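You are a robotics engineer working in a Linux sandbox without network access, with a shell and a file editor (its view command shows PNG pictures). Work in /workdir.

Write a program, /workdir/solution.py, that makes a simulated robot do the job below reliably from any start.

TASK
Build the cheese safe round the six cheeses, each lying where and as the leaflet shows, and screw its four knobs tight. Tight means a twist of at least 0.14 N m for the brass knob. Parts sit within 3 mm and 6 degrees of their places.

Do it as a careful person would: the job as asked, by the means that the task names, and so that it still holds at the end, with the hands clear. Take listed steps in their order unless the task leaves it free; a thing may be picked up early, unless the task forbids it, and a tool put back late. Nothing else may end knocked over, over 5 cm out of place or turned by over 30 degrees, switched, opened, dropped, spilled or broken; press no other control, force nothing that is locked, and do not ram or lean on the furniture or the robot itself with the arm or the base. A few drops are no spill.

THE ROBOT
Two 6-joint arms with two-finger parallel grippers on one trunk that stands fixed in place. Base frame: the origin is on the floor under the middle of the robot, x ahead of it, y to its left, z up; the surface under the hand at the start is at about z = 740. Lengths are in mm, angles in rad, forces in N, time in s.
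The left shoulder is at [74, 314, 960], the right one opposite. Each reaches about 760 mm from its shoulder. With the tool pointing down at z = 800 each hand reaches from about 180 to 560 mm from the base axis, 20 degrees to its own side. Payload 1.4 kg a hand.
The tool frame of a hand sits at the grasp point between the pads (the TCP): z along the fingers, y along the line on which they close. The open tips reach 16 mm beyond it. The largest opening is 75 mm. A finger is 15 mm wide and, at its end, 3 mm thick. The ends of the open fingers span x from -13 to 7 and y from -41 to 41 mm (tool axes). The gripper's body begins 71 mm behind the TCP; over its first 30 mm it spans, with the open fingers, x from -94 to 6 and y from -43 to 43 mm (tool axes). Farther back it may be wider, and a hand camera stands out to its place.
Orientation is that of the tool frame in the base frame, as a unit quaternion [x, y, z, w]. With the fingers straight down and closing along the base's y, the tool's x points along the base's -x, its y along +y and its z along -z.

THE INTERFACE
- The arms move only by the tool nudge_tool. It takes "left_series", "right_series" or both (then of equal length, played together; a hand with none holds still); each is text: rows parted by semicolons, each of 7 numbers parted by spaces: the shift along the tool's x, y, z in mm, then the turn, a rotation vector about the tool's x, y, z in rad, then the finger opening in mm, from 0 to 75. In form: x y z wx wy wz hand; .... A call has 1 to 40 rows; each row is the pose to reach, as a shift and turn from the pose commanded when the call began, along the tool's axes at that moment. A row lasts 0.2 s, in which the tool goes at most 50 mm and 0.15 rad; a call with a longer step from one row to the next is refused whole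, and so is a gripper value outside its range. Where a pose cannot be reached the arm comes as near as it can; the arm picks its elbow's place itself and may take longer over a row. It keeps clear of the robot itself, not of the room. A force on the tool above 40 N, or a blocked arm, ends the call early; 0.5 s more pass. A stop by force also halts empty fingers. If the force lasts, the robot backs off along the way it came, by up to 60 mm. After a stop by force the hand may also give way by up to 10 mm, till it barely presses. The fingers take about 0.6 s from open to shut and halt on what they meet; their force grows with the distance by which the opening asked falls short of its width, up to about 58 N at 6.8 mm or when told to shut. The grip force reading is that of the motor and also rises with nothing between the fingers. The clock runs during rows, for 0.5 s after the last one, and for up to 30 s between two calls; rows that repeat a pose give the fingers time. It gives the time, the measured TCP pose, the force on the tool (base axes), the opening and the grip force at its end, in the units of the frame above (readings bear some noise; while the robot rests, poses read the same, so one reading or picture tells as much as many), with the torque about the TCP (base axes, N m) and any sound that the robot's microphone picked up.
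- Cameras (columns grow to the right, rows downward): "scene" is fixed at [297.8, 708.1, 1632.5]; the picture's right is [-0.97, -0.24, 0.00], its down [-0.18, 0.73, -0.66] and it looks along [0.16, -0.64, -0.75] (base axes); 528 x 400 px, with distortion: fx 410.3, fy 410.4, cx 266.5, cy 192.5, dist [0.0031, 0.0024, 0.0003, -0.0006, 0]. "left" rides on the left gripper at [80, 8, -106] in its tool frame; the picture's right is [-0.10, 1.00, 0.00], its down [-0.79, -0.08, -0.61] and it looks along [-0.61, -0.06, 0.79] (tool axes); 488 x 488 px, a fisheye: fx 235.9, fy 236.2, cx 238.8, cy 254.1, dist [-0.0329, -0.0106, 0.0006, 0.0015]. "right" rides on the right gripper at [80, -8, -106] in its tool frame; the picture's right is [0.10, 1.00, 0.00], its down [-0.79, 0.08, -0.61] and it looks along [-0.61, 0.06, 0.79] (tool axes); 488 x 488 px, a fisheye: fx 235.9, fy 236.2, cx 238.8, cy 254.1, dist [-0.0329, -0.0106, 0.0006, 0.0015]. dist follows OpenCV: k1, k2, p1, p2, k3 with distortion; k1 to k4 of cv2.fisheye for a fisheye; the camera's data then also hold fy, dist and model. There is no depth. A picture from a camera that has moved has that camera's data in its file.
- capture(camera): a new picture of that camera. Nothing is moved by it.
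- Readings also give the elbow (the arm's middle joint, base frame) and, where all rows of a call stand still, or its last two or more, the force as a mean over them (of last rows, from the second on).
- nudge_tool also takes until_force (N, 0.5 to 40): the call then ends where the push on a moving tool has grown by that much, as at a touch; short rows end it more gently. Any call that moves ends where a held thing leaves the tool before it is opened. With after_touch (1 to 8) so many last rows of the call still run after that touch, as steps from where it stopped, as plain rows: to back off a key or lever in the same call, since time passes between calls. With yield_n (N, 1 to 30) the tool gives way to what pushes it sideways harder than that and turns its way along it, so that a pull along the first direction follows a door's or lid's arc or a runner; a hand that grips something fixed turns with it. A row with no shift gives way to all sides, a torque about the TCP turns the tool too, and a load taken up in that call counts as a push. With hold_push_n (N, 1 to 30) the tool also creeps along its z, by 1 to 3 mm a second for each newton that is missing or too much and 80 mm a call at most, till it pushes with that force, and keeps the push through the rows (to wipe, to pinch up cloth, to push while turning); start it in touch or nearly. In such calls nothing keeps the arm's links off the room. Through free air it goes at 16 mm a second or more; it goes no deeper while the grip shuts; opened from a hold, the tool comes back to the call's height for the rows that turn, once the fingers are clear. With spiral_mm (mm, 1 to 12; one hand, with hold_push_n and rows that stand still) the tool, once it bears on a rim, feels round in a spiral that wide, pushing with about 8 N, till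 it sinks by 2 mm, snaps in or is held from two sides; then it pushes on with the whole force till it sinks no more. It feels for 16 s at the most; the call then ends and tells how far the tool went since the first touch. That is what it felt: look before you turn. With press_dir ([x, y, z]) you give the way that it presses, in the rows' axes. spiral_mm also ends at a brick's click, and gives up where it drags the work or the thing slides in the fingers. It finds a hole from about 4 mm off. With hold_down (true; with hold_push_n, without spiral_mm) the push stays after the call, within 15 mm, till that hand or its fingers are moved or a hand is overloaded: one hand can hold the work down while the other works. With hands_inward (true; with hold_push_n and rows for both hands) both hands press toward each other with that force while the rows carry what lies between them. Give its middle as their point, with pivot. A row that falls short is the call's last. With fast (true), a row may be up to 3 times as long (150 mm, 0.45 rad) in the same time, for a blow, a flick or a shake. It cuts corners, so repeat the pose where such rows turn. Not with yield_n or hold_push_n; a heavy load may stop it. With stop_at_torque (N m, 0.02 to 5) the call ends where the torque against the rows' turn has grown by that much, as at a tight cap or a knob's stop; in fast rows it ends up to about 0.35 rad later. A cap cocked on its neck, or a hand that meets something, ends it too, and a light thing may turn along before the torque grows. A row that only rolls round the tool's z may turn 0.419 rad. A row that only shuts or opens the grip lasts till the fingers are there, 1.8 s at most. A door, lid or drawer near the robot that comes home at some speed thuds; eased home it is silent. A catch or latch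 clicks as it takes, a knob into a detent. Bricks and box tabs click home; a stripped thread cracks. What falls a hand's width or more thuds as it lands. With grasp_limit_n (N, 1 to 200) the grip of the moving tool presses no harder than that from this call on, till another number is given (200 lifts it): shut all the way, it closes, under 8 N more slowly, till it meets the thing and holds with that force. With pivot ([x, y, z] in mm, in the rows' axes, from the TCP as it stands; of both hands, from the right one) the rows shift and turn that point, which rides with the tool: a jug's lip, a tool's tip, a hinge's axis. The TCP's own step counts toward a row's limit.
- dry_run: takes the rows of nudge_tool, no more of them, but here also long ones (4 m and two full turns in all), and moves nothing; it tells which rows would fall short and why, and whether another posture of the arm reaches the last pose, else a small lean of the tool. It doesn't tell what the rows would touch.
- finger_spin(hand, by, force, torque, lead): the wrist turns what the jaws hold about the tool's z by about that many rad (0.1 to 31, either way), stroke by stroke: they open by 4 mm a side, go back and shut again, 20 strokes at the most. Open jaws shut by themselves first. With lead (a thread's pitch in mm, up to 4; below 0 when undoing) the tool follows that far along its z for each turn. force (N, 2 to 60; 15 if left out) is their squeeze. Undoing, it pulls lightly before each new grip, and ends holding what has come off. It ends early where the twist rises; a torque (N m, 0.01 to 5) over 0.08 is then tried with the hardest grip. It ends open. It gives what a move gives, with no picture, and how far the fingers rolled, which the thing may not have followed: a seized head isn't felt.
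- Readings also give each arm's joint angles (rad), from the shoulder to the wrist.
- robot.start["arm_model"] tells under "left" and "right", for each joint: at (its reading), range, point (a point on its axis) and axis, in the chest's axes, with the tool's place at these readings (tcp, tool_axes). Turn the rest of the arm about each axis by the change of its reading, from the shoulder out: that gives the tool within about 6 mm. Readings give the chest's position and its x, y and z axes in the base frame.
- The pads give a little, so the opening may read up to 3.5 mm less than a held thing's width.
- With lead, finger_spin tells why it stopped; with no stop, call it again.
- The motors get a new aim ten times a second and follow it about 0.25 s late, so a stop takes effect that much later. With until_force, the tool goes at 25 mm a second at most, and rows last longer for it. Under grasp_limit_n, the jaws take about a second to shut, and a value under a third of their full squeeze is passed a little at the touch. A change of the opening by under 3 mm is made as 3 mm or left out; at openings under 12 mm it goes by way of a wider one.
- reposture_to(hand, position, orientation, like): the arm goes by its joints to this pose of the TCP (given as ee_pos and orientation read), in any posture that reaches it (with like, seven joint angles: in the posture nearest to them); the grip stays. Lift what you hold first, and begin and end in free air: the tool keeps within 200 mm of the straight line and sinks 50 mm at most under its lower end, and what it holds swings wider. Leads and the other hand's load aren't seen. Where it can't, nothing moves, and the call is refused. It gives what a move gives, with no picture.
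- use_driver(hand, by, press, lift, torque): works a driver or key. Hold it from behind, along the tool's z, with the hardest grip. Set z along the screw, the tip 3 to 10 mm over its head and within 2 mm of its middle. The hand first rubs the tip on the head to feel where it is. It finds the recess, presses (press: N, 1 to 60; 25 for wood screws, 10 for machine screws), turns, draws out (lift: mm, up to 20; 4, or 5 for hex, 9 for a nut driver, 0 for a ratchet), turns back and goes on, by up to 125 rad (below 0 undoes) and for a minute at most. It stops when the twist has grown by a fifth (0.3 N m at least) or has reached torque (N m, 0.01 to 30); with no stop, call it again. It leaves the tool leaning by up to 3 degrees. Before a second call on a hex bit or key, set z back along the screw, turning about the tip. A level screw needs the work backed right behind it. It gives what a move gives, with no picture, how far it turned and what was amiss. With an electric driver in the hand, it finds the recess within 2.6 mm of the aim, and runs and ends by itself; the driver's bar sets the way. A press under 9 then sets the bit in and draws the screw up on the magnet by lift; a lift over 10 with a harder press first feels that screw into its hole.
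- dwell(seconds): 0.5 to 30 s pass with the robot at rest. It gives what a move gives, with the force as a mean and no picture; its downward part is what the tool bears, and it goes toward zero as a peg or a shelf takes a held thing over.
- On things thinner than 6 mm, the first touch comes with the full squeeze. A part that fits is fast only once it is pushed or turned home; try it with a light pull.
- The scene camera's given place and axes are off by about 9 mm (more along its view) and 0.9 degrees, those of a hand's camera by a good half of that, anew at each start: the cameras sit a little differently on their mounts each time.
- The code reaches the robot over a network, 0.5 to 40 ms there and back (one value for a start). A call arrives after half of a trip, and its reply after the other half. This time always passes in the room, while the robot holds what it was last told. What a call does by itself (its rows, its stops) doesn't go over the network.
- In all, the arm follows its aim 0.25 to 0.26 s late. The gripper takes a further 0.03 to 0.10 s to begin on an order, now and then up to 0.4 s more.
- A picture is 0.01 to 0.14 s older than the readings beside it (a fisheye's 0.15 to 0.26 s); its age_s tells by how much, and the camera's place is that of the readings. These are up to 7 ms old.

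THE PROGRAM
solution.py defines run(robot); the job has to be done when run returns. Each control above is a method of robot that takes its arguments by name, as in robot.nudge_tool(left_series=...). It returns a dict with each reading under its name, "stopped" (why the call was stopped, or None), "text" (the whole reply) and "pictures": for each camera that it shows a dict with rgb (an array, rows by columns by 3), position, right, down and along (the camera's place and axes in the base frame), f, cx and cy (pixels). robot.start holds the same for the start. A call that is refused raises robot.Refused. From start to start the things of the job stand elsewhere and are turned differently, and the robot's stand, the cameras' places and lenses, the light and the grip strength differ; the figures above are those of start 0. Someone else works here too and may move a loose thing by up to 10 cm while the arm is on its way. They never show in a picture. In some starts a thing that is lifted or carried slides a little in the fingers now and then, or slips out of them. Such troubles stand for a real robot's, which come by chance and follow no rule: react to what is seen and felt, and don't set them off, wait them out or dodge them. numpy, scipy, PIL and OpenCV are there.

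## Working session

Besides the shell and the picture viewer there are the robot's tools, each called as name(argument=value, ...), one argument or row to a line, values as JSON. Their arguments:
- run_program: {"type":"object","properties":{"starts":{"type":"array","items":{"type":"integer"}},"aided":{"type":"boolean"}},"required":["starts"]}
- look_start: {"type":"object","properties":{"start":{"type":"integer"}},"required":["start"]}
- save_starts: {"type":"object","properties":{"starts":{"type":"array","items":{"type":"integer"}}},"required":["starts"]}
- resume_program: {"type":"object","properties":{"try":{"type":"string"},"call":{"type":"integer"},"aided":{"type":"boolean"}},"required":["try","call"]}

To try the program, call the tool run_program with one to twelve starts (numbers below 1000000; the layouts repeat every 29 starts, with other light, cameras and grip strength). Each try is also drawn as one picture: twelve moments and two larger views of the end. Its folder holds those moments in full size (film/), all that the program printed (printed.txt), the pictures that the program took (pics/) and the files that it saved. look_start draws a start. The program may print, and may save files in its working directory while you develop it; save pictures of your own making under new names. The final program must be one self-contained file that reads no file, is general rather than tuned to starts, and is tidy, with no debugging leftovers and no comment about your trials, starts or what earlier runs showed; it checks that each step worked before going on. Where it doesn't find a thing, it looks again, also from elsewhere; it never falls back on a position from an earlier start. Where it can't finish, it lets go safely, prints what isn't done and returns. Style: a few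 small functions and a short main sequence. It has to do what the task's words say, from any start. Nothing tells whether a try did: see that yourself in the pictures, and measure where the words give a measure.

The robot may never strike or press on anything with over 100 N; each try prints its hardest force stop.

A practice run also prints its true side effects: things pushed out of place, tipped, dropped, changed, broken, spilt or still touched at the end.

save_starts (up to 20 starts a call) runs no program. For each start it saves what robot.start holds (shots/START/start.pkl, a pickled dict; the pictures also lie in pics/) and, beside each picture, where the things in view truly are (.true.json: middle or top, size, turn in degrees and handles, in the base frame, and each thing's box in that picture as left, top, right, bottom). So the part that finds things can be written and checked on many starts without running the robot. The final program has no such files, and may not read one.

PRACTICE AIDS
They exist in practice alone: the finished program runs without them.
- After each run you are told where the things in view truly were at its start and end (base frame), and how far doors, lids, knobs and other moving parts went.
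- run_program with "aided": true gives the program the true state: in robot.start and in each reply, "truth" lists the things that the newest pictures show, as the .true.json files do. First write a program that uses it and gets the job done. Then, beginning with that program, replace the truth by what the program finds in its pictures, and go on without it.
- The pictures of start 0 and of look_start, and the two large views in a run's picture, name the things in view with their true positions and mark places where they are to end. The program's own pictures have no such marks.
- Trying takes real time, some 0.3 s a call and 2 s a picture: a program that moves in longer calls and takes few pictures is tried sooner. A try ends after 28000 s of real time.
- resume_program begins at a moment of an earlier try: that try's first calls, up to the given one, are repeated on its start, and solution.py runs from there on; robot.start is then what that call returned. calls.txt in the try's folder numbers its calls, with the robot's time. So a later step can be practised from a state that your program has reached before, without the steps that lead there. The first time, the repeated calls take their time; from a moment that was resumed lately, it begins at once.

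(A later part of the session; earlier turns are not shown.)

```bash
cd /workdir && sed -n 1,345p src/h_main.py
```

```text
# ---------------------------------------------------------------- bringing the base and the panels within reach

def least_sum(cost):
    """For costs by thing and place, the least total and the thing that it gives to each place."""
    orders = np.array(list(itertools.permutations(range(len(cost)))))
    totals = cost[orders, np.arange(len(cost))].sum(1)
    return totals.min(0), orders[totals.argmin(0)]


def building_cost(job, kind, sites):
    """For each site of the base, what it would cost to bring the things of a kind to their places."""
    grasps, cost = GRASPS[kind], 60.0
    for arm in job.arms:
        take = np.array([grasps.taking(arm, thing.pose()) for thing in job.all(kind)])
        leave = np.array([grasps.leaving(arm, sites[:, None] @ alike(kind, place)[:, None, None]).min(0)
                          for place in PLACES[kind]])
        cost = np.minimum(cost, (np.minimum(take, DETOUR + 2 * grasps.cost)[:, None, None] + leave).min(-1))
    return least_sum(cost)[0]


def site_cost(job, sites, short=8.0):
    """How hard the safe would be to build at each site, also if the base stopped a little short of it."""
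    farther = shifted(sites, short * EX)
    cost = sum(np.maximum(building_cost(job, kind, sites), building_cost(job, kind, farther)) for kind in PANELS)
    for place in PLACES["knob"]:
        cost += np.min([600 / np.maximum(stroke_angles(arm, sites @ place).max(-1), 10) for arm in job.arms], 0)
    return cost + building_cost(job, "post", sites)


def room_for(job, *movers):
    """How far each cell of the grid lies from the things on the table that stay where they are."""
    return distances(~covered([t for t in job.on_table() if t not in movers]))


def in_the_way(room, thing, goals):
    """Whether a thing would come too near to another as it slides to each goal."""
    ways = np.array([[between(thing.pose(), goal, t) for t in np.linspace(0.15, 1, 7)] for goal in goals])
    return least_distance(room, thing, ways).min(1) < np.clip(least_distance(room, thing, thing.pose()) - 3, 2, 9)


def choose_site(job, gain):
    """Where on the table the safe is easiest to build; the base's present pose, unless another is clearly better."""
    base, start, room = job.base, job.base.pose(), room_for(job, job.base, *job.all(*SMALL))
    sites = np.array([flat(x, y, TABLE, turn * DEG) for x in range(330, 560, 14) for y in range(-220, 130, 18)
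                      for turn in np.arange(-90, 91, 15) + 15 * round(yaw_of(start) / DEG / 15)])
    spare = np.minimum(distances(job.table) - 5, room - 15)
    sites = np.array([start, *sites[in_parts(lambda part: least_distance(spare, base, part), sites) > 0]])
    cost = in_parts(lambda part: site_cost(job, part) + 100 * in_the_way(room, base, part), sites)
    cost += [gain + np.dot(gap(start, site), (0.01, 3)) for site in sites]
    cost[:1] = site_cost(job, sites[:1], 0)
    cost += 60 / np.maximum(least_distance(room, base, sites), 1)
    note("site", brief(start), cost[0], "->", brief(sites[cost.argmin()]), cost.min(), len(sites))
    return sites[cost.argmin()]


def pinch_wall(job, arm, thing, wall):
    """Sinks one finger into a socket or slot, and pinches the wall beside it."""
    hover(job, arm, thing, wall)
    arm.line(shifted(thing.pose() @ wall.pick, 15 * EZ))
    observe(arm, *thing.with_riders())
    arm.settle(shifted(thing.pose() @ wall.pick, 12 * EZ), 0.5, 4)
    arm.nudge(-14.5 * EZ, step=3)
    note("  in socket", *arm.miss(thing.pose() @ wall.pick), arm.lag())
    if arm.miss(thing.pose() @ wall.pick)[0][2] < -4:
        arm.blocked.append(arm.pose())
        raise Trouble("a finger missed its hole in the " + thing.kind)
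    for force in (6, 18, 60 if thing is job.base else 25):
        arm.grip(force)
    note("  grip", arm.width, arm.lag())
    if not -4 < arm.width - wall.width < 7:
        arm.blocked.append(arm.pose())
        raise Trouble("the fingers missed the wall of the " + thing.kind)


def haul(holds, start, goal, drag):
    """Moves the hands on a thing in stages; they make up for how far the pull bends them, and bear down a little."""
    ways = {arm: unit(((goal - start) @ hold)[:3, 3] * (1, 1, 0)) for arm, hold in holds.items()}
    pulls = dict.fromkeys(holds, drag)
    for part in (*np.linspace(0, 1, int(max(gap(start, goal) / np.r_[35, 0.12])) + 2)[1:], 1, 1):
        tools = {arm: between(start, goal, part) @ hold for arm, hold in holds.items()}
        aims = {arm: arm.aim_for(T, pulls[arm] * ways[arm] - 5 * EZ) for arm, T in tools.items()}
        play({arm: [between(arm.aim, aim, t) for t in eased(6)] for arm, aim in aims.items()})
        pulls = {arm: np.clip(pulls[arm] + 0.25 * arm.miss(T)[0] @ ways[arm], 0, 3 * drag) for arm, T in tools.items()}
        note("  hauled", part, *[(round(pulls[arm], 1), *arm.miss(between(start, goal, part) @ hold), arm.reply[arm.hand + "_wrist_force"], arm.width) for arm, hold in holds.items()])
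    play({arm: [between(arm.aim, arm.aim_for(pose(arm.pose()[:3, 3], (goal @ hold)[:3, :3])), t) for t in eased(4)]
          for arm, hold in holds.items()})


def slide(job, thing, walls, goal):
    """Slides a thing over the table, as far toward a goal as the hands keep their pinch on its walls."""
    for arm, wall in walls.items():
        pinch_wall(job, arm, thing, wall)
    holds, sigma = {arm: inv(thing.pose()) @ arm.pose() for arm in walls}, lying(4, 2)
    try:
        haul(holds, thing.pose(), goal, 6.0 if thing is job.base else 1.5)
    except Trouble as trouble:
        print("The %s stopped short: %s" % (thing.kind, trouble))
        sigma = lying(10, 5)
    poses = [arm.pose() @ inv(holds[arm]) for arm in [arm for arm in holds if arm.width > 8] or holds]
    T = between(poses[0], poses[-1], 0.5)
    thing.put(None, flat(*T[:2, 3], TABLE, yaw_of(T)), sigma)
    for arm, wall in walls.items():
        arm.open(max(wall.width, arm.width) + 6)
    for arm in walls:
        arm.line(retreat(arm, shifted(arm.pose(), 10 * EZ), 40))
    if min([observe(arm, *thing.with_riders()) for arm in walls]) < 0.4:
        thing.lose()
    note("  slid to", brief(thing.pose()), brief(goal), brief(T))


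def plan_pull(job, site):
    """A wall for each hand, and the pose up to which they can pull the base toward its site."""
    grasps, terrain = GRASPS["base"], job.terrain(job.base, *job.all(*SMALL))
    way = np.array([between(job.base.pose(), site, t) for t in np.linspace(0, 1, 6)])
    tools = way[:, None] @ grasps.pick
    left, right = (np.maximum.accumulate(awkwardness(arm, tools, 22, 12, terrain) + grasps.cost) for arm in job.arms)
    for k in range(len(way) - 1, 0, -1):
        cost = left[k][:, None] + right[k]
        for pair in zip(*np.unravel_index(np.argsort(cost, None)[:np.isfinite(cost).sum()], cost.shape)):
            balls = [np.array([arm_balls(arm, arm.joints_for(tools[n, g])) for n in (0, k)]) for arm, g in zip(job.arms, pair)]
            if np.linalg.norm(balls[0][:, None] - balls[1][:, :, None], axis=3).min() > 125:
                note("PULL", k, pair, cost[pair])
                return dict(zip(job.arms, map(grasps.only, pair))), way[k]
    return plan_tow(job, site, terrain)


def plan_tow(job, site, terrain):
    """A short pull by one hand, which can only draw the base toward the socket that it holds."""
    grasps, start = GRASPS["base"], job.base.pose()
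    goals = np.array([start @ pose(45 * unit(apply(tool, 12 * EZ) * (1, 1, 0))) for tool in grasps.pick])
    cost = np.array([sum(awkwardness(arm, T @ grasps.pick, 22, 12, terrain) for T in (start, goals)) for arm in job.arms])
    cost += grasps.cost + np.linalg.norm((goals - site)[:, :2, 3], axis=1) / 5
    cost[:, in_the_way(room_for(job, job.base, *job.all(*SMALL)), job.base, goals)] = np.inf
    k, g = np.unravel_index(cost.argmin(), cost.shape)
    if np.isinf(cost[k, g]):
        raise Trouble("the base is out of reach")
    note("PULL tow", k, g, cost[k, g])
    return {job.arms[k]: grasps.only(g)}, goals[g]


def lanes(job, thing, walls, goals):
    """What a sliding thing and the hands on it sweep, with a margin; and the part of that which they draw near to."""
    way = np.array([between(A, B, t) for A, B in zip([thing.pose(), *goals], goals) for t in np.linspace(0, 1, 10)])
    swept = np.any([covered([thing], T) for T in way], 0)
    hands = placed(hand_cloud(22), way[:10, None] @ [wall.pick for wall in walls.values()]).reshape(-1, 3)
    swept[cells(hands[hands[:, 2] < TABLE + 52])] = True
    near = distances(~swept)
    return near < 24, near < np.minimum(15, distances(~covered([thing])) - 3)


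def taking_cost(job, thing, *without, built=False):
    terrain, grasps = job.terrain(thing, *without, built=built), grasps_for(thing)
    return min(grasps.taking(arm, thing.pose(), terrain).min() for arm in job.arms)


def can_take(job, thing, *without):
    return np.isfinite(taking_cost(job, thing, *without))


def make_room(job, thing):
    """Sets neighbours of a thing aside, if they leave the hands no way to it."""
    def far(other):
        return other.shape.distance(apply(inv(other.pose()), thing.pose()[None, :3, 3]))[0]
    loose = [t for t in job.all(*PLACES) if t.parent is not job.base or t.kind in CHEESES and can_take(job, t)]
    loose = [t for t in loose if not (thing.kind in PANELS and t.kind in PANELS) or can_take(job, t)]
    near = sorted((t for t in loose if t is not thing), key=far)[:5]
    for blockers in itertools.chain(*(itertools.combinations(near, n) for n in range(5))):
        if can_take(job, thing, *blockers):
            for other in sorted(blockers, key=lambda t: t.pose()[0, 3]):
                if other.parent is job.rack:
                    turn_rack(job, other)
                set_aside(job, other, goals_of(job, other.kind), np.linalg.norm(GRID - thing.pose()[:2, 3], axis=2) < 200)
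            return


def clear_away(job, thing, lane, way):
    if thing.parent is None and (covered([thing]) & way).any():
        make_room(job, thing)
        set_aside(job, thing, goals_of(job, thing.kind), lane)


def keep_in_reach(job, thing):
    """Sets a small thing aside if the safe would stand in the hands' way to it."""
    now, later = (taking_cost(job, thing, job.base, *job.all(*SMALL), built=built) for built in (False, True))
    if later > now + 5:
        make_room(job, thing)
        lane = np.any([covered([job.base], between(job.base.pose(), job.site, t)) for t in (0, 0.5, 1)], 0)
        set_aside(job, thing, goals_of(job, thing.kind), distances(~lane) < 40)


def clear_and_slide(job, thing, small, walls, *goals):
    """Clears the small things from the way through all the goals, and slides a thing to the first."""
    for other in sorted(small, key=lambda t: t.pose()[0, 3]):
        persist(job, clear_away, other, *lanes(job, thing, walls, goals))
    checkpoint(job, "cleared")
    for arm in job.arms:
        job.park(arm)
    slide(job, thing, walls, goals[0])


def pull_base(job, gain):
    """Pulls the base toward where the arms reach all round it; tells whether it was there already."""
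    job.site = choose_site(job, gain)
    for thing in job.all(*SMALL):
        persist(job, keep_in_reach, thing)
    if gap(job.site, job.base.pose())[0] == 0:
        return True
    clear_and_slide(job, job.base, job.all(*SMALL), *plan_pull(job, job.site), job.site)
    return False


def rack_places(job, wanted, room):
    """Poses for the rack, its present one first, and how ill each suits its panels and the table's tidiness."""
    rack, start = job.rack, job.rack.pose()
    shifts = np.vstack([(0, 0), *(disc(far, n=12) for far in (16, 34, 56, 80))])
    poses = np.array([start] + [shifted(job.rack_home @ flat(0, 0, 0, turn * DEG), (x, y, 0))
                                for x, y in shifts for turn in range(-60, 61, 10)])
    short = np.array([start, *shifted(poses[1:], 7 * EX)])
    astray = np.array([max(gap(job.rack_home, T) / np.r_[42, 25 * DEG]) for T in poses])
    cost = 4.0 * (astray > 1) if wanted else 50 * (astray > 1) + 3 * astray
    cost[1:] += [3 + np.dot(gap(start, T), (0.02, 2)) for T in poses[1:]] + 100 * in_the_way(room, rack, poses[1:])
    for panel in job.all(*PANELS):
        if panel.parent is rack:
            take = grasps_for(panel).taking(job.left, np.array([poses, short]) @ panel.local())
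            cost += np.minimum(take.min(2), 50 if panel is wanted else 5).mean(0)
    return poses, cost


def turn_rack(job, wanted=None):
    """Slides the rack if a panel is hard to take, or, with none wanted, back near its first place; tells if it did."""
    if wanted and grasps_for(wanted).taking(job.left, wanted.pose()).min() < 4:
        return False
    rack, small = job.rack, [t for t in job.all(*SMALL) if t.parent is None and can_take(job, t)]
    poses, cost = rack_places(job, wanted, room_for(job, rack, *small))
    panels, around = job.terrain(rack, *small), job.terrain(*rack.with_riders(), *small)
    walls, best = GRASPS[rack.kind], Move(cost[0], None, None, None)
    entries = [walls.taking(arm, poses[0], panels) for arm in job.arms]
    for k, (arm, entry) in itertools.product(np.argsort(cost), zip(job.arms, entries)):
        usable = np.flatnonzero(cost[k] + 0.3 * entry < best.cost)
        if len(usable):
            way = np.array([[between(poses[0], poses[k], t)] for t in (0.25, 0.5, 0.75, 1)])
            total = cost[k] + 0.3 * (entry[usable] + walls.only(usable).leaving(arm, way, around, 15).max(0))
            if total.min() < best.cost:
                best = Move(total.min(), arm, walls.only(usable[total.argmin()]), poses[k])
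    note("RACK", cost[0], best.cost, *([brief(inv(job.rack_home) @ best.goal)[[0, 1, 5]].round(), best.arm.hand[0], round(best.grasp.pick[0, 3]), round(np.arcsin(best.grasp.pick[2, 1]) / DEG)] if best.arm else []))
    if best.arm:
        clear_and_slide(job, rack, small, {best.arm: best.grasp}, best.goal)
    return bool(best.arm)


# ---------------------------------------------------------------- building

DEPTH = {"post": TENON, "short": POST_HEIGHT, "long": POST_HEIGHT, "roof": STUD, "knob": STUD - ROOF_THICK - THREAD}
PLAY = {"post": spread(0.8, 0.8, 0.3, 0.6, 0.6, 2), "short": spread(1, 0.6, 0.3, 0.5, 0.2, 0.5),
        "long": spread(1, 0.6, 0.3, 0.5, 0.2, 0.4), "roof": lying(1, 0.5), "knob": spread(1, 1, 1, 1, 1, 0)}
LAYER = dict(zip(PLACES, (0, 0, 0, 1, 2, 2, 2, 3, 3, 3, 4, 4)))
PROBES = [(0, 0), (0, 0)] + [r * np.array([np.cos(a), np.sin(a)]) for r, n in ((1.3, 6), (2.6, 10))
                             for a in np.arange(n) * 2 * np.pi / n]


def guides_of(job, kind, local):
    """The posts along which a part slides to its place."""
    reach = {"post": 0, "knob": 20, "roof": 150}.get(kind, 110)
    return [p for p in job.all("post") if p.parent is job.base and np.linalg.norm((p.local() - local)[:2, 3]) < reach]


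def mouth(job, local, guides):
    """A place on the base, shifted and turned as the tops of the guiding posts lean."""
    if not guides:
        return job.base.pose() @ local
    tops = np.array([apply(post.local(), POST_HEIGHT * EZ)[:2] for post in guides])
    there, here = tops @ (1, 1j), (np.sign(tops) * CORNERS[2]) @ (1, 1j)
    turn = np.angle(np.sum((there - there.mean()) * np.conj(here - here.mean())))
    shift = there.mean() - here.mean() * np.exp(1j * turn)
    return job.base.pose() @ flat(shift.real, shift.imag, 0, turn) @ local


def waiting_place(arm, goal):
    """A place over a goal from which the camera sees it, and where the held part can't meet the shelf or a stud."""
    kind, behind = arm.held.kind, unit(holding(arm, goal)[:3, 0] * (1, 1, 0))
    asides = {"post": [(-15, -15, 0), (-20, -3, 0), (-3, -20, 0)] @ goal[:3, :3].T, "knob": [0 * EZ],
              "roof": [80 * behind, 40 * behind, 0 * EZ]}.get(kind, [18 * goal[:3, 1], -18 * goal[:3, 1]])
    places = np.array([shifted(goal, aside + (DEPTH[kind] + 16) * EZ) for aside in asides])
    return places[np.minimum(arm.reach(places @ inv(arm.held.local())), 0.06 if kind == "roof" else 0.3).argmax()]


def feel_stud(job, knob, top):
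    """Learns from a knob's resting on its stud how far from the camera it is held, which pictures tell poorly."""
    knob.loosen(spread(0.3, 0, 1.5, 0, 0, 0))
    foot = knob.pose()[:3, 3]
    job.belief.learn(np.r_[EZ, np.cross(foot, EZ)] @ (knob.jacobian() - job.base.jacobian()), top - foot[2], 0.25)


def peck(arm, rim):
    """Lowers the tool in small steps, steering it till the held part is at the rim; tells whether that bears it."""
    free = arm.lag()
    for _ in range(7):
        shift = arm.miss(rim)[0]
        arm.nudge(0.6 * shift * (1, 1, 0) * (shift[2] < -0.3) - 2 * EZ)
        *aside, sunk = arm.miss(rim)[0]
        note("     step", -arm.miss(rim)[0], arm.lag())
        halted = arm.lag()[2] < -4.5 and sunk < shift[2] + 0.8
        skids = np.hypot(*aside) > 2.7 and (arm.lag() - free)[2] < -2.5
        if sunk > 4.6 or halted or skids or arm.held.kind in PANELS and np.linalg.norm(arm.lag() - free) > 5:
            break
    return sunk < 2.5 and (halted or skids)


def in_line(thing, goal):
    """Whether a part on its way down still lies along its socket, grooves or studs."""
    aside, turn = np.linalg.norm((thing.pose() - goal)[:2, 3]), gap(thing.pose(), goal)[1]
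    return aside < (4.8 if thing.kind == "roof" else 8) and (turn < 3 * DEG or thing.kind in ("post", "knob"))


def enter(job, arm, local):
    """Feels the held part into the mouth of its socket, grooves or holes, with a look at each try."""
    thing, depth, guides = arm.held, DEPTH[arm.held.kind], guides_of(job, arm.held.kind, local)
    job.go(arm, holding(arm, waiting_place(arm, mouth(job, local, guides))))
    for post in guides:
        post.loosen(0.5 * PLAY["post"])
    check_hold(job, arm, job.base, local)
    note("  over", brief(inv(mouth(job, local, guides)) @ thing.pose()))
    if thing is job.roof or thing.kind in PANELS:
        arm.line(holding(arm, mouth(job, local, guides), depth + 14))
    arm.nudge(*arm.miss(holding(arm, mouth(job, local, guides), depth + 4)), step=8)
    check_hold(job, arm, job.base, local)
    for x, y in PROBES:
        rim = holding(arm, shifted(mouth(job, local, guides), (x, y, 0)), depth)
        arm.settle(shifted(rim, 3 * EZ), 0.5)
        note("  try", x, y, brief(inv(mouth(job, local, guides)) @ thing.pose()))
        bears = peck(arm, rim)
        check_hold(job, arm, job.base, local)
        note("   ->", brief(inv(mouth(job, local, guides)) @ thing.pose()), arm.lag())
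        goal = job.base.pose() @ local
        if (thing.pose() - goal)[2, 3] < depth - 3.8 and in_line(thing, goal):
            return
        if thing.kind == "knob" and bears:
            feel_stud(job, thing, goal[2, 3] + depth)
        arm.nudge((rim - arm.commanded())[2, 3] * EZ + 6 * EZ)
    raise Trouble("the %s won't go in" % thing.kind)


def plug(job, arm, local):
```

```bash
cd /workdir && sed -n 345,600p src/h_main.py
```

```text
def plug(job, arm, local):
    """Puts the held part into its place and lowers it till it bears."""
    enter(job, arm, local)
    thing, goal = arm.held, job.base.pose() @ local
    if thing.kind in PANELS:
        arm.line(holding(arm, goal, POST_HEIGHT - 18), 7)
        if check_hold(job, arm, job.base, local) < 0.45 or not in_line(thing, goal):
            raise Trouble("a corner of the panel has missed its groove")
    for _ in range(12):
        height = (thing.pose() - goal)[2, 3]
        if height > 10 and arm.lag()[2] > -5:
            arm.line(holding(arm, goal, max(height - 35, 4)), 7)
        elif height > -1.5 and arm.lag()[2] > (-2.5 if height < 2 else -7):
            arm.nudge(-2.5 * EZ)
    check_hold(job, arm, job.base, local)
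    note("  home", brief(inv(goal) @ thing.pose()), arm.lag())
    if (thing.pose() - goal)[2, 3] > (7 if thing.kind in PANELS else 3) or not in_line(thing, goal):
        raise Trouble("the %s sticks on its way down" % thing.kind)
    release(arm, job.base, local, PLAY[thing.kind])


def misfit(thing, place):
    """How far a thing on the base lies from a place, in mm; a turn of 5 degrees counts as 3 mm."""
    shift, turn = min((gap(thing.local(), T) for T in alike(thing.kind, place)), key=lambda miss: miss[1])
    return max(shift, 0.6 * turn / DEG * (TURNS.get(thing.kind) != 12))


def on_support(job, kind, place):
    """A place on the base; one on the shelf is shifted and turned as far as the shelf is."""
    errors = alike("shelf", job.shelf.local() @ inv(PLACES["shelf"][0]))
    return min(errors, key=lambda T: abs(yaw_of(T))) @ place if LAYER[kind] == 2 else place


def off_place(job, thing):
    place = min(PLACES[thing.kind], key=lambda T: gap(T, thing.local())[0])
    return max(misfit(thing, place), misfit(thing, on_support(job, thing.kind, place)))


def left_to_do(job, kind):
    """The things of a kind that are not in a place, and the places that are not filled."""
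    def sits(thing, place):
        return thing.parent is job.base and thing not in job.askew and misfit(thing, place) < 12
    return ([t for t in job.all(kind) if not any(sits(t, T) for T in PLACES[kind])],
            [T for T in PLACES[kind] if not any(sits(t, T) for t in job.all(kind))])


def next_move(job, kind):
    """Pairs the things of a kind with their places, and tells which to move first, where to and how."""
    things, places = left_to_do(job, kind)
    moves = [[plan_move(job, thing, alike(kind, job.base.pose() @ T)) for T in places] for thing in things]
    order = least_sum(np.minimum([[move.cost for move in row] for row in moves], DETOUR + 3))[1]

    def urgency(option):
        thing, place, move = option
        near, far = (np.linalg.norm(T[:2, 3] - (60, 300)) for T in (thing.pose(), job.base.pose() @ place))
        return (near if kind in PANELS else 1000 * (move.cost > DETOUR + 3) - far) - 2000 * (thing.parent is None)
    return min(((things[i], places[j], moves[i][j]) for j, i in enumerate(order)), key=urgency)


def install(job, kind):
    """Brings one more thing of a kind to its place; by way of the table, if no grasp suits both ends."""
    thing, place, move = next_move(job, kind)
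    if thing.parent is job.rack and turn_rack(job, thing):
        recover(job)
        move = move._replace(arm=None)
    if move.arm is None:
        make_room(job, thing)
        move = plan_move(job, thing, alike(kind, job.base.pose() @ place))
    for detours in range(2):
        if move.cost > (DETOUR + 3 if thing.parent is not job.base and not detours else 40):
            set_aside(job, thing, alike(kind, job.base.pose() @ place))
            move = plan_move(job, thing, alike(kind, job.base.pose() @ place))
    arm = pick(job, move, thing)
    local = min(alike(kind, place), key=lambda T: gap(job.base.pose() @ T, move.goal)[1])
    local = between(local, on_support(job, kind, local), 0.5)
    job.unchecked.add(thing)
    for attempt in range(2):
        try:
            return plug(job, arm, local) if kind in DEPTH else lay(job, arm, job.base, local)
        except Trouble as trouble:
            note("trouble", trouble)
            draw_back(job, arm)
            if attempt or job.missing():
                raise
            report(job, trouble)


def inspect(job, things):
    """Checks from two sides that these things are on the base; notes which of the loose ones lie askew."""
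    loose, rest = [t for t in things if t.kind not in DEPTH], [t for t in job.base.with_riders() if t not in things]
    for thing in loose:
        thing.loosen(lying(0.8, 1.5))
    matches = []
    for picture in view(job, apply(job.base.pose(), max(t.local()[2, 3] for t in things) * EZ), 2, 150):
        match_up(picture, *rest, *picture.arm.parts)
        matches.append([match_up(picture, thing, enough=0.45 if thing in loose else -1) for thing in things])
        snap(picture, job.base.with_riders())
    job.checks.update(things)
    job.unchecked.difference_update(things)
    walled_in = any(t.kind in DEPTH for t in job.base.with_riders())
    for thing, match in zip(things, np.max(matches, 0)):
        note("  inspected", thing.kind, brief(thing.local())[[0, 1, 5]], off_place(job, thing), match)
        if match < (0.3 if thing in loose else 0.25):
            thing.lose()
            job.unchecked.add(thing)
        elif thing in loose and off_place(job, thing) > (3.2 if walled_in else min(2.2 + 0.2 * job.checks[thing], 2.8)):
            job.askew.add(thing)


def advance(job):
    """Takes the next step of the leaflet, once the earlier ones are checked; tells whether all parts are in place."""
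    kind = next((kind for kind in PLACES if left_to_do(job, kind)[0]), None)
    built = [t for t in job.all(*PLACES) if t.parent is job.base and job.roof.parent is not job.base]
    open_to_view = [t for t in built if LAYER[t.kind] or job.shelf not in built]
    on_top = [t for t in built if LAYER[kind] < LAYER[t.kind] < LAYER["post"]]
    if any(LAYER[t.kind] < LAYER[kind] or off_place(job, t) > 3 for t in job.unchecked.intersection(open_to_view)):
        inspect(job, [t for t in open_to_view if t in job.unchecked or t.kind in (LIFT if kind == "roof" else CHEESES)])
    elif on_top:
        set_aside(job, on_top[-1], goals_of(job, on_top[-1].kind))
    elif kind:
        checkpoint(job, kind + "#")
        install(job, kind)
    return kind is None


# ---------------------------------------------------------------- the knobs

STROKES = np.array([[pinch((0, 0, 13 - THREAD), yaw, tilt) for yaw in range(360, -360, -10)]
                    for tilt in range(-20, 41, 10)])
TIGHT = 0.2  # N m, with a margin over the 0.14 asked for


def can_turn(arm, tools):
    return np.minimum(arm.reach(tools), arm.reach(above(tools, 30)) + 0.05) > 0.1


def stroke_angles(arm, places):
    """For each tilt of the hand, the longest stroke round a knob in degrees, less a little for the tilt."""
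    free, run, longest = can_turn(arm, places[..., None, None, :, :] @ STROKES), 0, 0
    for k in range(free.shape[-1]):
        run = (run + 10) * free[..., k]
        longest = np.maximum(longest, run)
    return np.minimum(longest - 10, 220) - np.abs(np.arange(-20, 41, 10))


def plan_stroke(job, place):
    """The arm and the run of tool poses that turn a knob farthest in one stroke."""
    arm = max(job.arms, key=lambda arm: stroke_angles(arm, place).max())
    tools = place @ STROKES[stroke_angles(arm, place).argmax()]
    stops = np.flatnonzero(np.r_[True, ~can_turn(arm, tools), True])
    k = np.diff(stops).argmax()
    if stops[k + 1] - stops[k] < 6:
        raise Trouble("a knob is out of reach")
    return arm, tools[stops[k]:stops[k + 1] - 1]


def wrench(arm, path):
    """Turns the knob on slowly with a full grip, and tells the twist that it bears."""
    arm.grip(55)
    play({arm: [fk(arm.side, q) for q in np.linspace(path[0], path[1], 4)]})
    twists = []
    for k in (1, 2, 3):
        arm.follow(path[k:k + 2], 0.5)
        twists.append(arm.reply[arm.hand + "_moment"][2])
    return twists


def screw(job, knob):
    """Screws a knob down stroke by stroke till it is tight; the pads slip before the thread could strip."""
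    seat = min(PLACES["knob"], key=lambda T: gap(T, knob.local())[0])
    arm, tools = plan_stroke(job, flat(*knob.pose()[:2, 3], (job.base.pose() @ seat)[2, 3]))
    note("SCREW", arm.hand, len(tools) * 10 - 10, np.arccos(-tools[0][2, 2]) / DEG)
    job.make_way(arm)
    arm.opening, before = 33.0, knob.pose()
    for T in (tools[-1], tools[0]):
        job.go(arm, retreat(arm, T, 30))
        observe(arm, knob, *[t for t in job.base.with_riders() if t is not knob])
    path = np.array([arm.joints_for(T) for T in shifted(tools, (knob.pose() - before)[:3, 3] * (1, 1, 0))])
    arm.glide(fk(arm.side, path[0]))
    for stroke in range(int(3600 / (10 * len(path) - 10)) + 2):
        arm.grip(FORCE["knob"])
        if abs(arm.width - 21) > 3:
            raise Trouble("the fingers missed a knob")
        snug = arm.follow(path, 2, stop_at_torque=0.15)
        k = np.linalg.norm(path - arm.q, axis=1).argmin()
        note("  stroke", stroke, k, snug, arm.width, arm.reply[arm.hand + "_moment"][2], arm.lag())
        arm.open(33)
        arm.follow(np.vstack([ik(arm.side, arm.aim), path[k::-1]]), 2)
        if snug:
            twists = wrench(arm, path)
            note("  twists", twists, "after turns", (stroke * (len(path) - 1) + k) / 36)
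            arm.open(33)
            arm.follow(path[4::-1], 2)
            if np.mean(sorted(twists)[1:]) > TIGHT:
                knob.put(job.base, flat(*knob.local()[:2, 3], seat[2, 3] - THREAD), spread(1, 1, 3, 1, 1, 0))
                arm.line(retreat(arm, arm.pose(), 35))
                observe(arm, knob, job.roof)
                note("  knob at", brief(inv(seat) @ knob.local()))
                return job.tight.add(knob)
    raise Trouble("a knob doesn't come tight")


# ---------------------------------------------------------------- the job

def bring_base(job):
    job.rack_home = persist(job, lambda job: job.rack.pose())
    for gain in (4, 8, 8, 8, 12, 12, 20, 20):
        if persist(job, pull_base, gain):
            return


def build(job):
    for _ in range(60):
        if persist(job, advance):
            return
    raise Hopeless("some part won't sit in its place")


def finish(job):
    """Screws the knobs tight, and puts the panels' rack back if it had to be moved far."""
    checkpoint(job, "built")
    for knob in job.all("knob"):
        persist(job, screw, knob)
    if persist(job, turn_rack):
        persist(job, turn_rack)


def stand_clear(job):
    """Sets down what the hands hold and parks them."""
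    for arm in job.arms * 3:
        try:
            draw_back(job, arm)
            if arm.held:
                put_down(job, arm)
            job.park(arm)
        except (Trouble, arm.robot.Refused) as trouble:
            report(job, trouble)


def run(robot):
    job = Job(robot)
    try:
        survey(job)
        bring_base(job)
        build(job)
        finish(job)
    except (Hopeless, Trouble) as trouble:
        parts = [t.kind for kind in PLACES for t in left_to_do(job, kind)[0]]
        print("Not done: %s. Parts not in place: %s. Knobs not tight: %d." % (trouble, parts, 4 - len(job.tight)))
    if job.table is not None:
        stand_clear(job)
```

```bash
cd /workdir && cat src/d_find.py
```

```text
# ---------------------------------------------------------------- finding things

CELL = 3.0
GRID = np.stack(np.meshgrid(np.arange(90, 880, CELL), np.arange(-760, 690, CELL), indexing="ij"), -1)
TURNS = {"knob": 12, "white": 12, "yellow": 12, "square": 4, "pyramid": 4, "heart": 1, "post": 1}  # else two look alike
NEAR_TURNS = {"post": 4, "post rack": 2, "panel rack": 2}  # so many turns look nearly alike
FALLS = {  # how a thing can lie other than upright: tipped by so many degrees, after a turn by so many
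    "knob": [(90, 0), (180, 0)], "white": [(90, 0)], "yellow": [(90, 0)], "square": [(90, 0)],
    "pyramid": [(113, 0), (180, 0)], "heart": [(90, 45), (90, 270)], "log": [(k * 180 / 7, 0) for k in range(2, 8)],
    "post": [(30, 0), (60, 0), (90, 0)]}
Guess = namedtuple("Guess", "pose sigma bonus")
Offer = namedtuple("Offer", "worth match kind guess pose")


def cells(P):
    """The cells of the grid under some points."""
    index = np.int32((P[..., :2] - GRID[0, 0]) / CELL + 0.5).clip(0, np.array(GRID.shape[:2]) - 1)
    return index[..., 0], index[..., 1]


def covered(things, T=None):
    """The cells under some things, or under one in another pose."""
    mask = np.zeros(GRID.shape[:2], np.uint8)
    for thing in things:
        corners = np.column_stack(cells(apply(thing.pose() if T is None else T, thing.shape.box))[::-1])
        cv2.fillConvexPoly(mask, cv2.convexHull(np.int32(corners)), 1)
    return mask > 0


def distances(mask):
    """How far each cell of the grid lies inside a mask."""
    return cv2.distanceTransform(np.uint8(mask), cv2.DIST_L2, 3) * CELL


def heights(things):
    """A map of how high the table and the tops of some things are."""
    tops = np.full(GRID.shape[:2], TABLE)
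    for thing in things:
        top = apply(thing.pose(), thing.shape.solids[0].rings[-1, 0])[2] if thing.kind in SLABS else thing.top()
        tops = np.maximum(tops, top * (distances(covered([thing])) > 5))
    return tops


def resting(shape, R=np.eye(3)):
    """The pose in which a turned shape touches the plane z = 0, with its middle over the origin."""
    return pose(-np.append((R @ shape.middle)[:2], (shape.cloud @ R[2]).min()), R)


def toppled(shape, T, ground):
    """A pose set down on uneven ground as it is, and, if that lowers it, tilted as far as it would fall."""
    turns = np.vstack([(0, 0), *(disc(a * DEG, n=16) for a in range(3, 41, 3))])
    poses = np.array([pose(apply(T, shape.middle), rot((a, b, 0)) @ T[:3, :3]) for a, b in turns]) @ pose(-shape.middle)
    P = placed(shape.cloud, poses)
    lift = (ground[cells(P)] - P[..., 2]).max(1)
    return [shifted(poses[k], lift[k] * EZ) for k in sorted({0, (lift + 4 * np.hypot(*turns.T)).argmin()})]


def painted(picture, bodies):
    """The paint of each pixel that these bodies or the other arm cover, the last on top; elsewhere 0."""
    C, paints = picture.arm.camera.pose(), np.zeros(picture.raw.shape[:2], np.uint8)
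    clouds = [(apply(inv(C) @ b.pose(), s.rings.reshape(-1, 3)), s.paint) for b in bodies for s in b.shape.solids]
    for arm in picture.arm.belief.arms:
        if arm is not picture.arm:
            centres, radius = link_balls(*arm.links()[:2])
            clouds += [(c + radius * np.vstack([np.eye(3), -np.eye(3)]), PAINT["vague"]) for c in apply(inv(C), centres)]
    for X, paint in clouds:
        if np.linalg.norm(X.mean(0)) > 50 and X[:, 2].min() > -40:
            X = X[::len(X) // 40 + 1]
            cv2.fillConvexPoly(paints, cv2.convexHull(np.int32(picture.project((X[:, None] + X).reshape(-1, 3)))), paint)
    return cv2.dilate(paints, np.ones((3, 3)))


def like_paint(tones, paint, x=np.inf):
    mean, sigma = np.split(TONES[paint] + shade(x) * (1, 1, 1, 0.5, 1, 1), 2, -1)
    return 1 / (1 + (np.sum(((tones - mean) / sigma / (1.8, 1.3, 1.3)) ** 2, -1) / 6) ** 2)


def like_table(tones, clear):
    """How much each pixel looks like the table, in the light or in shadow."""
    blues = tones[clear & (np.abs(tones[..., 1] + 0.3) < 0.12) & (tones[..., 0] > 4)]
    light, blue, green = np.median(np.vstack([blues, TONES[PAINT["table"], :3]]), 0)
    dark = 10 / np.exp(tones[..., 0])
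    misfit = ((np.maximum(tones[..., 1] - blue * (1 - dark + 10 / np.exp(light)), 0) / (0.08 + 0.3 * dark)) ** 2
              + ((tones[..., 2] - green) / (0.04 + 0.2 * dark)) ** 2 + (np.maximum(tones[..., 0] - light, 0) / 0.25) ** 4)
    return 1 / (1 + (misfit / 4) ** 2)


def top_view(thing, rest):
    """Marks (x, y, height, paint) on a resting thing and its riders as seen from above, and on the table round it."""
    cloud = apply(rest, thing.shape.points)
    low, high = cloud.min(0)[:2] - 14, cloud.max(0)[:2] + 14
    step = np.clip((high - low).max() / 60, 1, 3)
    xy = np.stack(np.meshgrid(*(np.arange(a, b, step) for a, b in zip(low, high)), indexing="ij"), -1)
    height, paint = np.zeros(xy.shape[:2]), np.zeros(xy.shape[:2], np.uint8)
    rays = unit(np.dstack([xy, np.full(xy.shape[:2], -1e5)])).reshape(-1, 3)
    for part in thing.with_riders():
        T = inv(part.pose()) @ thing.pose() @ inv(rest)
        for solid in part.shape.solids:
            z = 1e5 + (solid.hit(apply(T, 1e5 * EZ), rays @ T[:3, :3].T)[0] * rays[:, 2]).reshape(height.shape)
            paint[z > height], height = solid.paint, np.maximum(height, z)
    depth, away = (cv2.distanceTransform(np.uint8(m), cv2.DIST_L2, 3) * step for m in (paint > 0, paint == 0))
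    marks, some = np.dstack([xy, np.round(height / 8) * 8, paint]), np.random.default_rng(0).permutation
    rim = (depth > 2) & ((depth < 10) | (paint == PAINT["mat"]) | (height > 100))
    rim &= (paint != PAINT["hole"]) & (paint != PAINT["vague"]) & ((paint != PAINT["brass"]) | (height.max() < 100))
    inside = np.vstack([some(marks[(paint == p) & rim])[:60] for p in np.unique(paint[rim])])
    around = some(marks[(away > 3) & (away < 9)])[:50]
    around[:, 2] = np.round(min(cloud[:, 2].max(), 56) / 12) * 8
    return ([(x, y, z, int(p)) for x, y, z, p in group] for group in (inside, around))


class Overhead:
    """Maps from above: how much each spot, at a given height, looks like a given paint in some pictures.

    Known things are left out, but for slabs that something may lie on: where these are bare, they count as table.
    """

    def __init__(self, pictures):
        bodies = pictures[0].arm.belief.bodies()
        standing = [b for b in bodies if not isinstance(b.parent, Linkage)]
        slabs = [b for b in standing if b.kind in SLABS]
        self.ground, self.tops, self.views, self.maps = heights(slabs), heights(standing), [], {}
        for picture in pictures:
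            C, tones = picture.recall().arm.camera.pose(), picture.tones(picture.rgb)
            clear = picture.shows(np.moveaxis(np.indices(tones.shape[:2]), 0, 2))
            clear &= painted(picture, [b for b in bodies if b not in slabs]) == 0
            paints = painted(picture, sorted(slabs, key=Frame.top))
            bare = np.maximum(like_table(tones, clear), np.minimum(1.5 * like_paint(tones, paints), 0.85) * (paints > 0))
            self.views.append((picture, C, np.float32(np.dstack([tones, bare, clear]))))

    def likeness(self, paint, height):
        if (paint, height) not in self.maps:
            total, weights = 0.005 * (paint == PAINT["table"]), 0.01
            for picture, C, layers in self.views:
                X = np.float32(apply(inv(C), np.dstack([GRID, self.ground + height])))
                far, seen = np.linalg.norm(X, axis=2), cv2.remap(layers, np.float32(picture.project(X)), None, 1)
                weight, table = seen[..., 4] * (350 / far) ** 3 * (C[2, 3] - TABLE) / far, seen[..., 3]
                like = (1.4 * table if paint == PAINT["table"]
                        else (1 - table ** 2) * like_paint(seen[..., :3], paint, GRID[:, :1, 0]))
                total, weights = total + weight * like, weights + weight
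            self.maps[paint, height] = np.float32(np.minimum(total / weights, 1))
        return self.maps[paint, height]

    def table_top(self, things):
        """Where the table's top is, with all that lies on it."""
        seen = cv2.morphologyEx(np.uint8(self.likeness(PAINT["table"], 0) > 0.5), cv2.MORPH_OPEN, np.ones((3, 3)))
        _, labels, stats, _ = cv2.connectedComponentsWithStats(seen)
        top = (labels == 1 + stats[1:, -1].argmax()) | covered(things)
        ends = top[:, np.abs(GRID[0, :, 1]) > 470].sum(1)  # between the ends, the robot's stand is as blue as the table
        top[:np.flatnonzero(ends[:100] < ends[100:150].mean() / 2).max(initial=0) + 1] = top[:, [0, -1]] = False
        return cv2.morphologyEx(np.pad(np.uint8(top), 20), cv2.MORPH_CLOSE, np.ones((35, 35)))[20:-20, 20:-20] > 0

    def candidates(self, thing, allowed, count, fall=(0, 0)):
        """The poses at which the maps look most like the thing, upright or fallen, and how much they do."""
        rest = resting(thing.shape, rot(fall[0] * DEG * EY) @ rot(fall[1] * DEG * EZ))
        inside, around = top_view(thing, rest)
        folds = 1 if fall[0] % 180 else TURNS.get(thing.kind, 2)
        yaws = np.arange(0, 360 / folds if folds < 12 else 1, 4 if np.ptp(thing.shape.box, axis=0).max() > 120 else 12) * DEG

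        def match(marks, yaw):
            total = np.zeros(np.add(GRID.shape[:2], 120), np.float32)
            for x, y, height, paint in marks:
                i, j = 60 - np.round(rot(yaw * EZ)[:2, :2] @ (x, y) / CELL).astype(int)
                total[i:i + len(GRID), j:j + GRID.shape[1]] += self.likeness(paint, height)
            return total[60:-60, 60:-60] / len(marks)
        scores = np.empty((len(yaws), *allowed.shape), np.float32)
        for k, yaw in enumerate(yaws):
            scores[k] = (match(inside, yaw) * match(around, yaw)) ** 2 * allowed
        for _ in range(count):
            k, i, j = np.unravel_index(scores.argmax(), scores.shape)
            if scores[k, i, j] > 0.02:
                yield flat(*GRID[i, j], self.ground[i, j], yaws[k]) @ rest, scores[k, i, j]
            turn = np.abs(np.angle(np.exp(1j * folds * (yaws - yaws[k])))) / folds
            scores[turn < 0.5, max(i - 5, 0):i + 6, max(j - 5, 0):j + 7] = 0

    def standing(self, thing, count, sigma=lying(3, 5)):
        """Guesses at where a thing stands upright on the table."""
        others = [t for t in thing.belief.things if t.known and t.parent is None]
        table = self.table_top(others)
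        free = ~covered(others) & (np.cumsum(table.any(1))[:, None] > 10 if thing.kind in SLABS else table)
        return [Guess(T, sigma, 0.3 * likeness) for T, likeness in self.candidates(thing, free, count + 3)]

    def anywhere(self, thing, count, allowed):
        """Guesses at where and how a thing has come to lie."""
        falls = [(0, 0)] + FALLS.get(thing.kind, [])
        found = [option for fall in falls for option in self.candidates(thing, allowed, count, fall)]
        found += [(flat(*(T[:2, 3] + aside), 0, yaw_of(T)), 0) for T in thing.trail[-1:] for aside in [0, *disc(10, n=6)]]
        guesses, last = [], thing.trail[-1]
        gentle = thing.kind in SMALL and last[2, 2] > 0.85 and last[2, 3] < TABLE + 30  # it will hardly have tipped over
        for T, likeness in found:
            bonus = 0.1 * likeness - (0.03 + 0.05 * gentle) * (T[2, 2] < 0.9)
            poses = toppled(thing.shape, T, self.tops)
            if likeness or not poses[1:]:
                guesses.append(Guess(T if likeness else poses[0], lying(4, 6), bonus))
            if poses[1:]:
                guesses += [Guess(leaning, spread(4, 4, 4, 8, 8, 6), bonus - 0.04) for leaning in poses]
        return guesses


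def panel_signs(picture, P):
    """How much a picture speaks for a wooden frame, and for gauze, at some points, beyond what known things explain."""
    C = picture.recall().arm.camera.pose()
    uv, sight = picture.project(apply(inv(C), P)).reshape(len(P), -1, 2), P.reshape(-1, 3) - C[:3, 3]
    warm = np.clip(picture.tones(picture.colours(uv))[..., 1].ravel() / 0.3 - 1, 0, 1)
    depth, paint, _ = cast_rays(picture, unit(sight))
    seen = (depth + 6 > np.linalg.norm(sight, axis=1)) & picture.shows(uv).ravel()
    frame = warm * (2.1 - (TONES[paint, 1] > 0.15)) - 1
    gauze = (1 - warm) * (0.55 + 0.7 * (TONES[paint, 1] > 0.3)) - 0.5
    return np.reshape(seen * [frame, gauze], (2, *P.shape[:3]))


def panel_guesses(panel, pictures, spot, step=5, rim=21):
    """Guesses at how a panel stands, leans or lies round a spot."""
    P = np.moveaxis(np.mgrid[0:230:step, -270:270:step, -270:270:step], 0, 3)[..., ::-1] + (*spot[:2], TABLE + 4)
    signs, options, guesses = np.float32(np.mean([panel_signs(picture, P) for picture in pictures], 0)), [], []
    rings = [rect(panel.shape.high[0] - inset, PANEL_HEIGHT / 2 - inset) for inset in (7, 24)]
    marks = np.array([np.vstack(np.linspace(ring, np.roll(ring, 1, 0), 5, False)) @ (EX, EZ) for ring in rings])
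    for yaw, tilt, roll in itertools.product(range(0, 360, 6), range(0, 91, 10), (0, 12, -12, 45, -45, 90)):
        R = rot(yaw * DEG * EZ) @ rot(tilt * DEG * EX) @ rot(roll * DEG * EY)
        offsets = np.round(marks @ R.T / step).astype(int)[..., ::-1]
        half = np.array([offsets[..., 0].max(), rim, rim])
        score = sum(layer[tuple(map(slice, half + offset, offset - half - 1))]
                    for layer, ring in zip(signs, offsets) for offset in ring) / len(marks[0]) - 0.03 * bool(roll)
        T = pose(P[tuple(np.unravel_index(score.argmax(), score.shape) + half)], R) @ pose(-panel.shape.middle)
        options.append(Guess(T, spread(4, 4, 4, 5, 5, 4), 0.3 * score.max()))
    for option in sorted(options, key=lambda guess: -guess.bonus)[:200]:
        if option.bonus > 0.06 and all(np.hypot(*np.multiply(gap(g.pose, option.pose), (1, 60))) > 10 for g in guesses):
            guesses.append(option)
    return guesses[:30]


def grooves_turn(picture, post):
    """By how many quarters a standing post is turned beyond what is believed, going by the dark notches in its top."""
    eye, sides = inv(picture.arm.camera.pose()), np.array([post.pose() @ flat(0, 0, 0, k * np.pi / 2) for k in range(4)])
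    P = placed(np.array([(10, y, POST_HEIGHT) for y in (-9, 0, 9)]), eye @ sides)
    notched = np.clip(tone(picture.colours(picture.project(P)))[..., 0] @ (0.5, -1, 0.5), 0, 1)
    notched[np.linalg.norm(P[:, 1], axis=1).argmax()] = 0.5  # the stud hides the far side
    return np.argmax(notched + np.roll(notched, -1))


def try_pose(thing, guess, pictures):
    """Fits a thing from a guessed pose in the pictures that show it best, and tells how well it matched."""
    T, group, worth = guess.pose, thing.with_riders(), []
    thing.put(None, T, guess.sigma, flat(*apply(T, thing.shape.middle)[:2], T[2, 3], yaw_of(T)))
    for picture in pictures:
        far = np.linalg.norm(picture.recall().arm.camera.pose()[:3, 3] - T[:3, 3])
        worth.append(edges_in_view(picture, group) / far ** 2)
    best = [pictures[i] for i in np.argsort(worth)[::-1][:3 if pictures[5:] else 5] if worth[i] > 0]
    effort = (12, 12) if guess.sigma[0] > 10 else (7, 5)
    return overall([score for picture in best for score in fit(picture.recall(), group, *effort).values()])


def buried(thing):
    """The share of a thing that would lie inside others."""
    P = apply(thing.pose(), thing.shape.points - 3 * (thing.shape.left + thing.shape.right))[::4]
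    others = [t for t in thing.belief.things if t.known and not t.rides_on(thing)]
    return np.mean(np.any([t.shape.distance(apply(inv(t.pose()), P)) < 0 for t in others] + [P[:, 2] < TABLE - 4], 0))


def offers_for(thing, guesses, pictures):
    """How well each guess turns out, the best first; the belief stays as it was."""
    belief, offers = thing.belief, []
    for guess in guesses:
        saved = belief.mean.copy(), belief.cov.copy()
        match = try_pose(thing, guess, pictures) * (buried(thing) < 0.45)
        offers.append(Offer(match + guess.bonus, match, thing.kind, guess, thing.pose()))
        (belief.mean, belief.cov), thing.known = saved, False
    return sorted(offers, key=lambda offer: -offer.worth)


def improved(thing, offers, pictures):
    """Tries the best offers again, turned and shifted, for things that look nearly the same then."""
    def variants(offers, asides):
        return [o.guess._replace(pose=o.pose @ flat(*aside, 0, 2 * np.pi * k / n))
                for o in offers for aside in asides for k in range(n)]
    n = NEAR_TURNS.get(thing.kind, 0)
    for step in range(5 * bool(n and offers)):
        before = offers[0]
        guesses = variants(offers[:1], disc(14, n=6)) if step > 1 else variants(offers[:4 - 2 * step], [(0, 0)])
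        offers = sorted(offers + offers_for(thing, guesses, pictures), key=lambda offer: -offer.worth)
        if step and offers[0].match > 0.7 or step > 1 and offers[0].worth < before.worth + 0.02:
            break
    return offers


def find(things, pictures, least, guesser=Overhead.standing, **options):
    """Looks for things in some pictures; the best matches claim their places first."""
    for thing in things:
        thing.known = False
    if not things or not pictures:
        return
    overhead, offers = Overhead(pictures), []
    for kind in dict.fromkeys(t.kind for t in things):
        thing, *more = [t for t in things if t.kind == kind]
        guesses = guesser(overhead, thing, 1 + len(more), **options)
        offers += improved(thing, offers_for(thing, guesses, pictures), pictures)
    for offer in sorted(offers, key=lambda offer: -offer.worth):
        thing = next((t for t in things if t.kind == offer.kind and not t.known), None)
        rivals = [t.middle() for t in things[0].belief.things if t.known and (t in things or t.kind == offer.kind)]
        if thing and offer.match > least and all(np.linalg.norm(p - apply(offer.pose, thing.shape.middle)) > 19 for p in rivals):
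            try_pose(thing, offer.guess, pictures)
    note("  offers", [(o.kind, round(o.match, 2), o.pose[:3, 3].round(), round(np.arccos(o.pose[2, 2] * .99999) / DEG), round(yaw_of(o.pose) / DEG)) for o in sorted(offers, key=lambda o: -o[0])[:5] if len(things) < 4])
```

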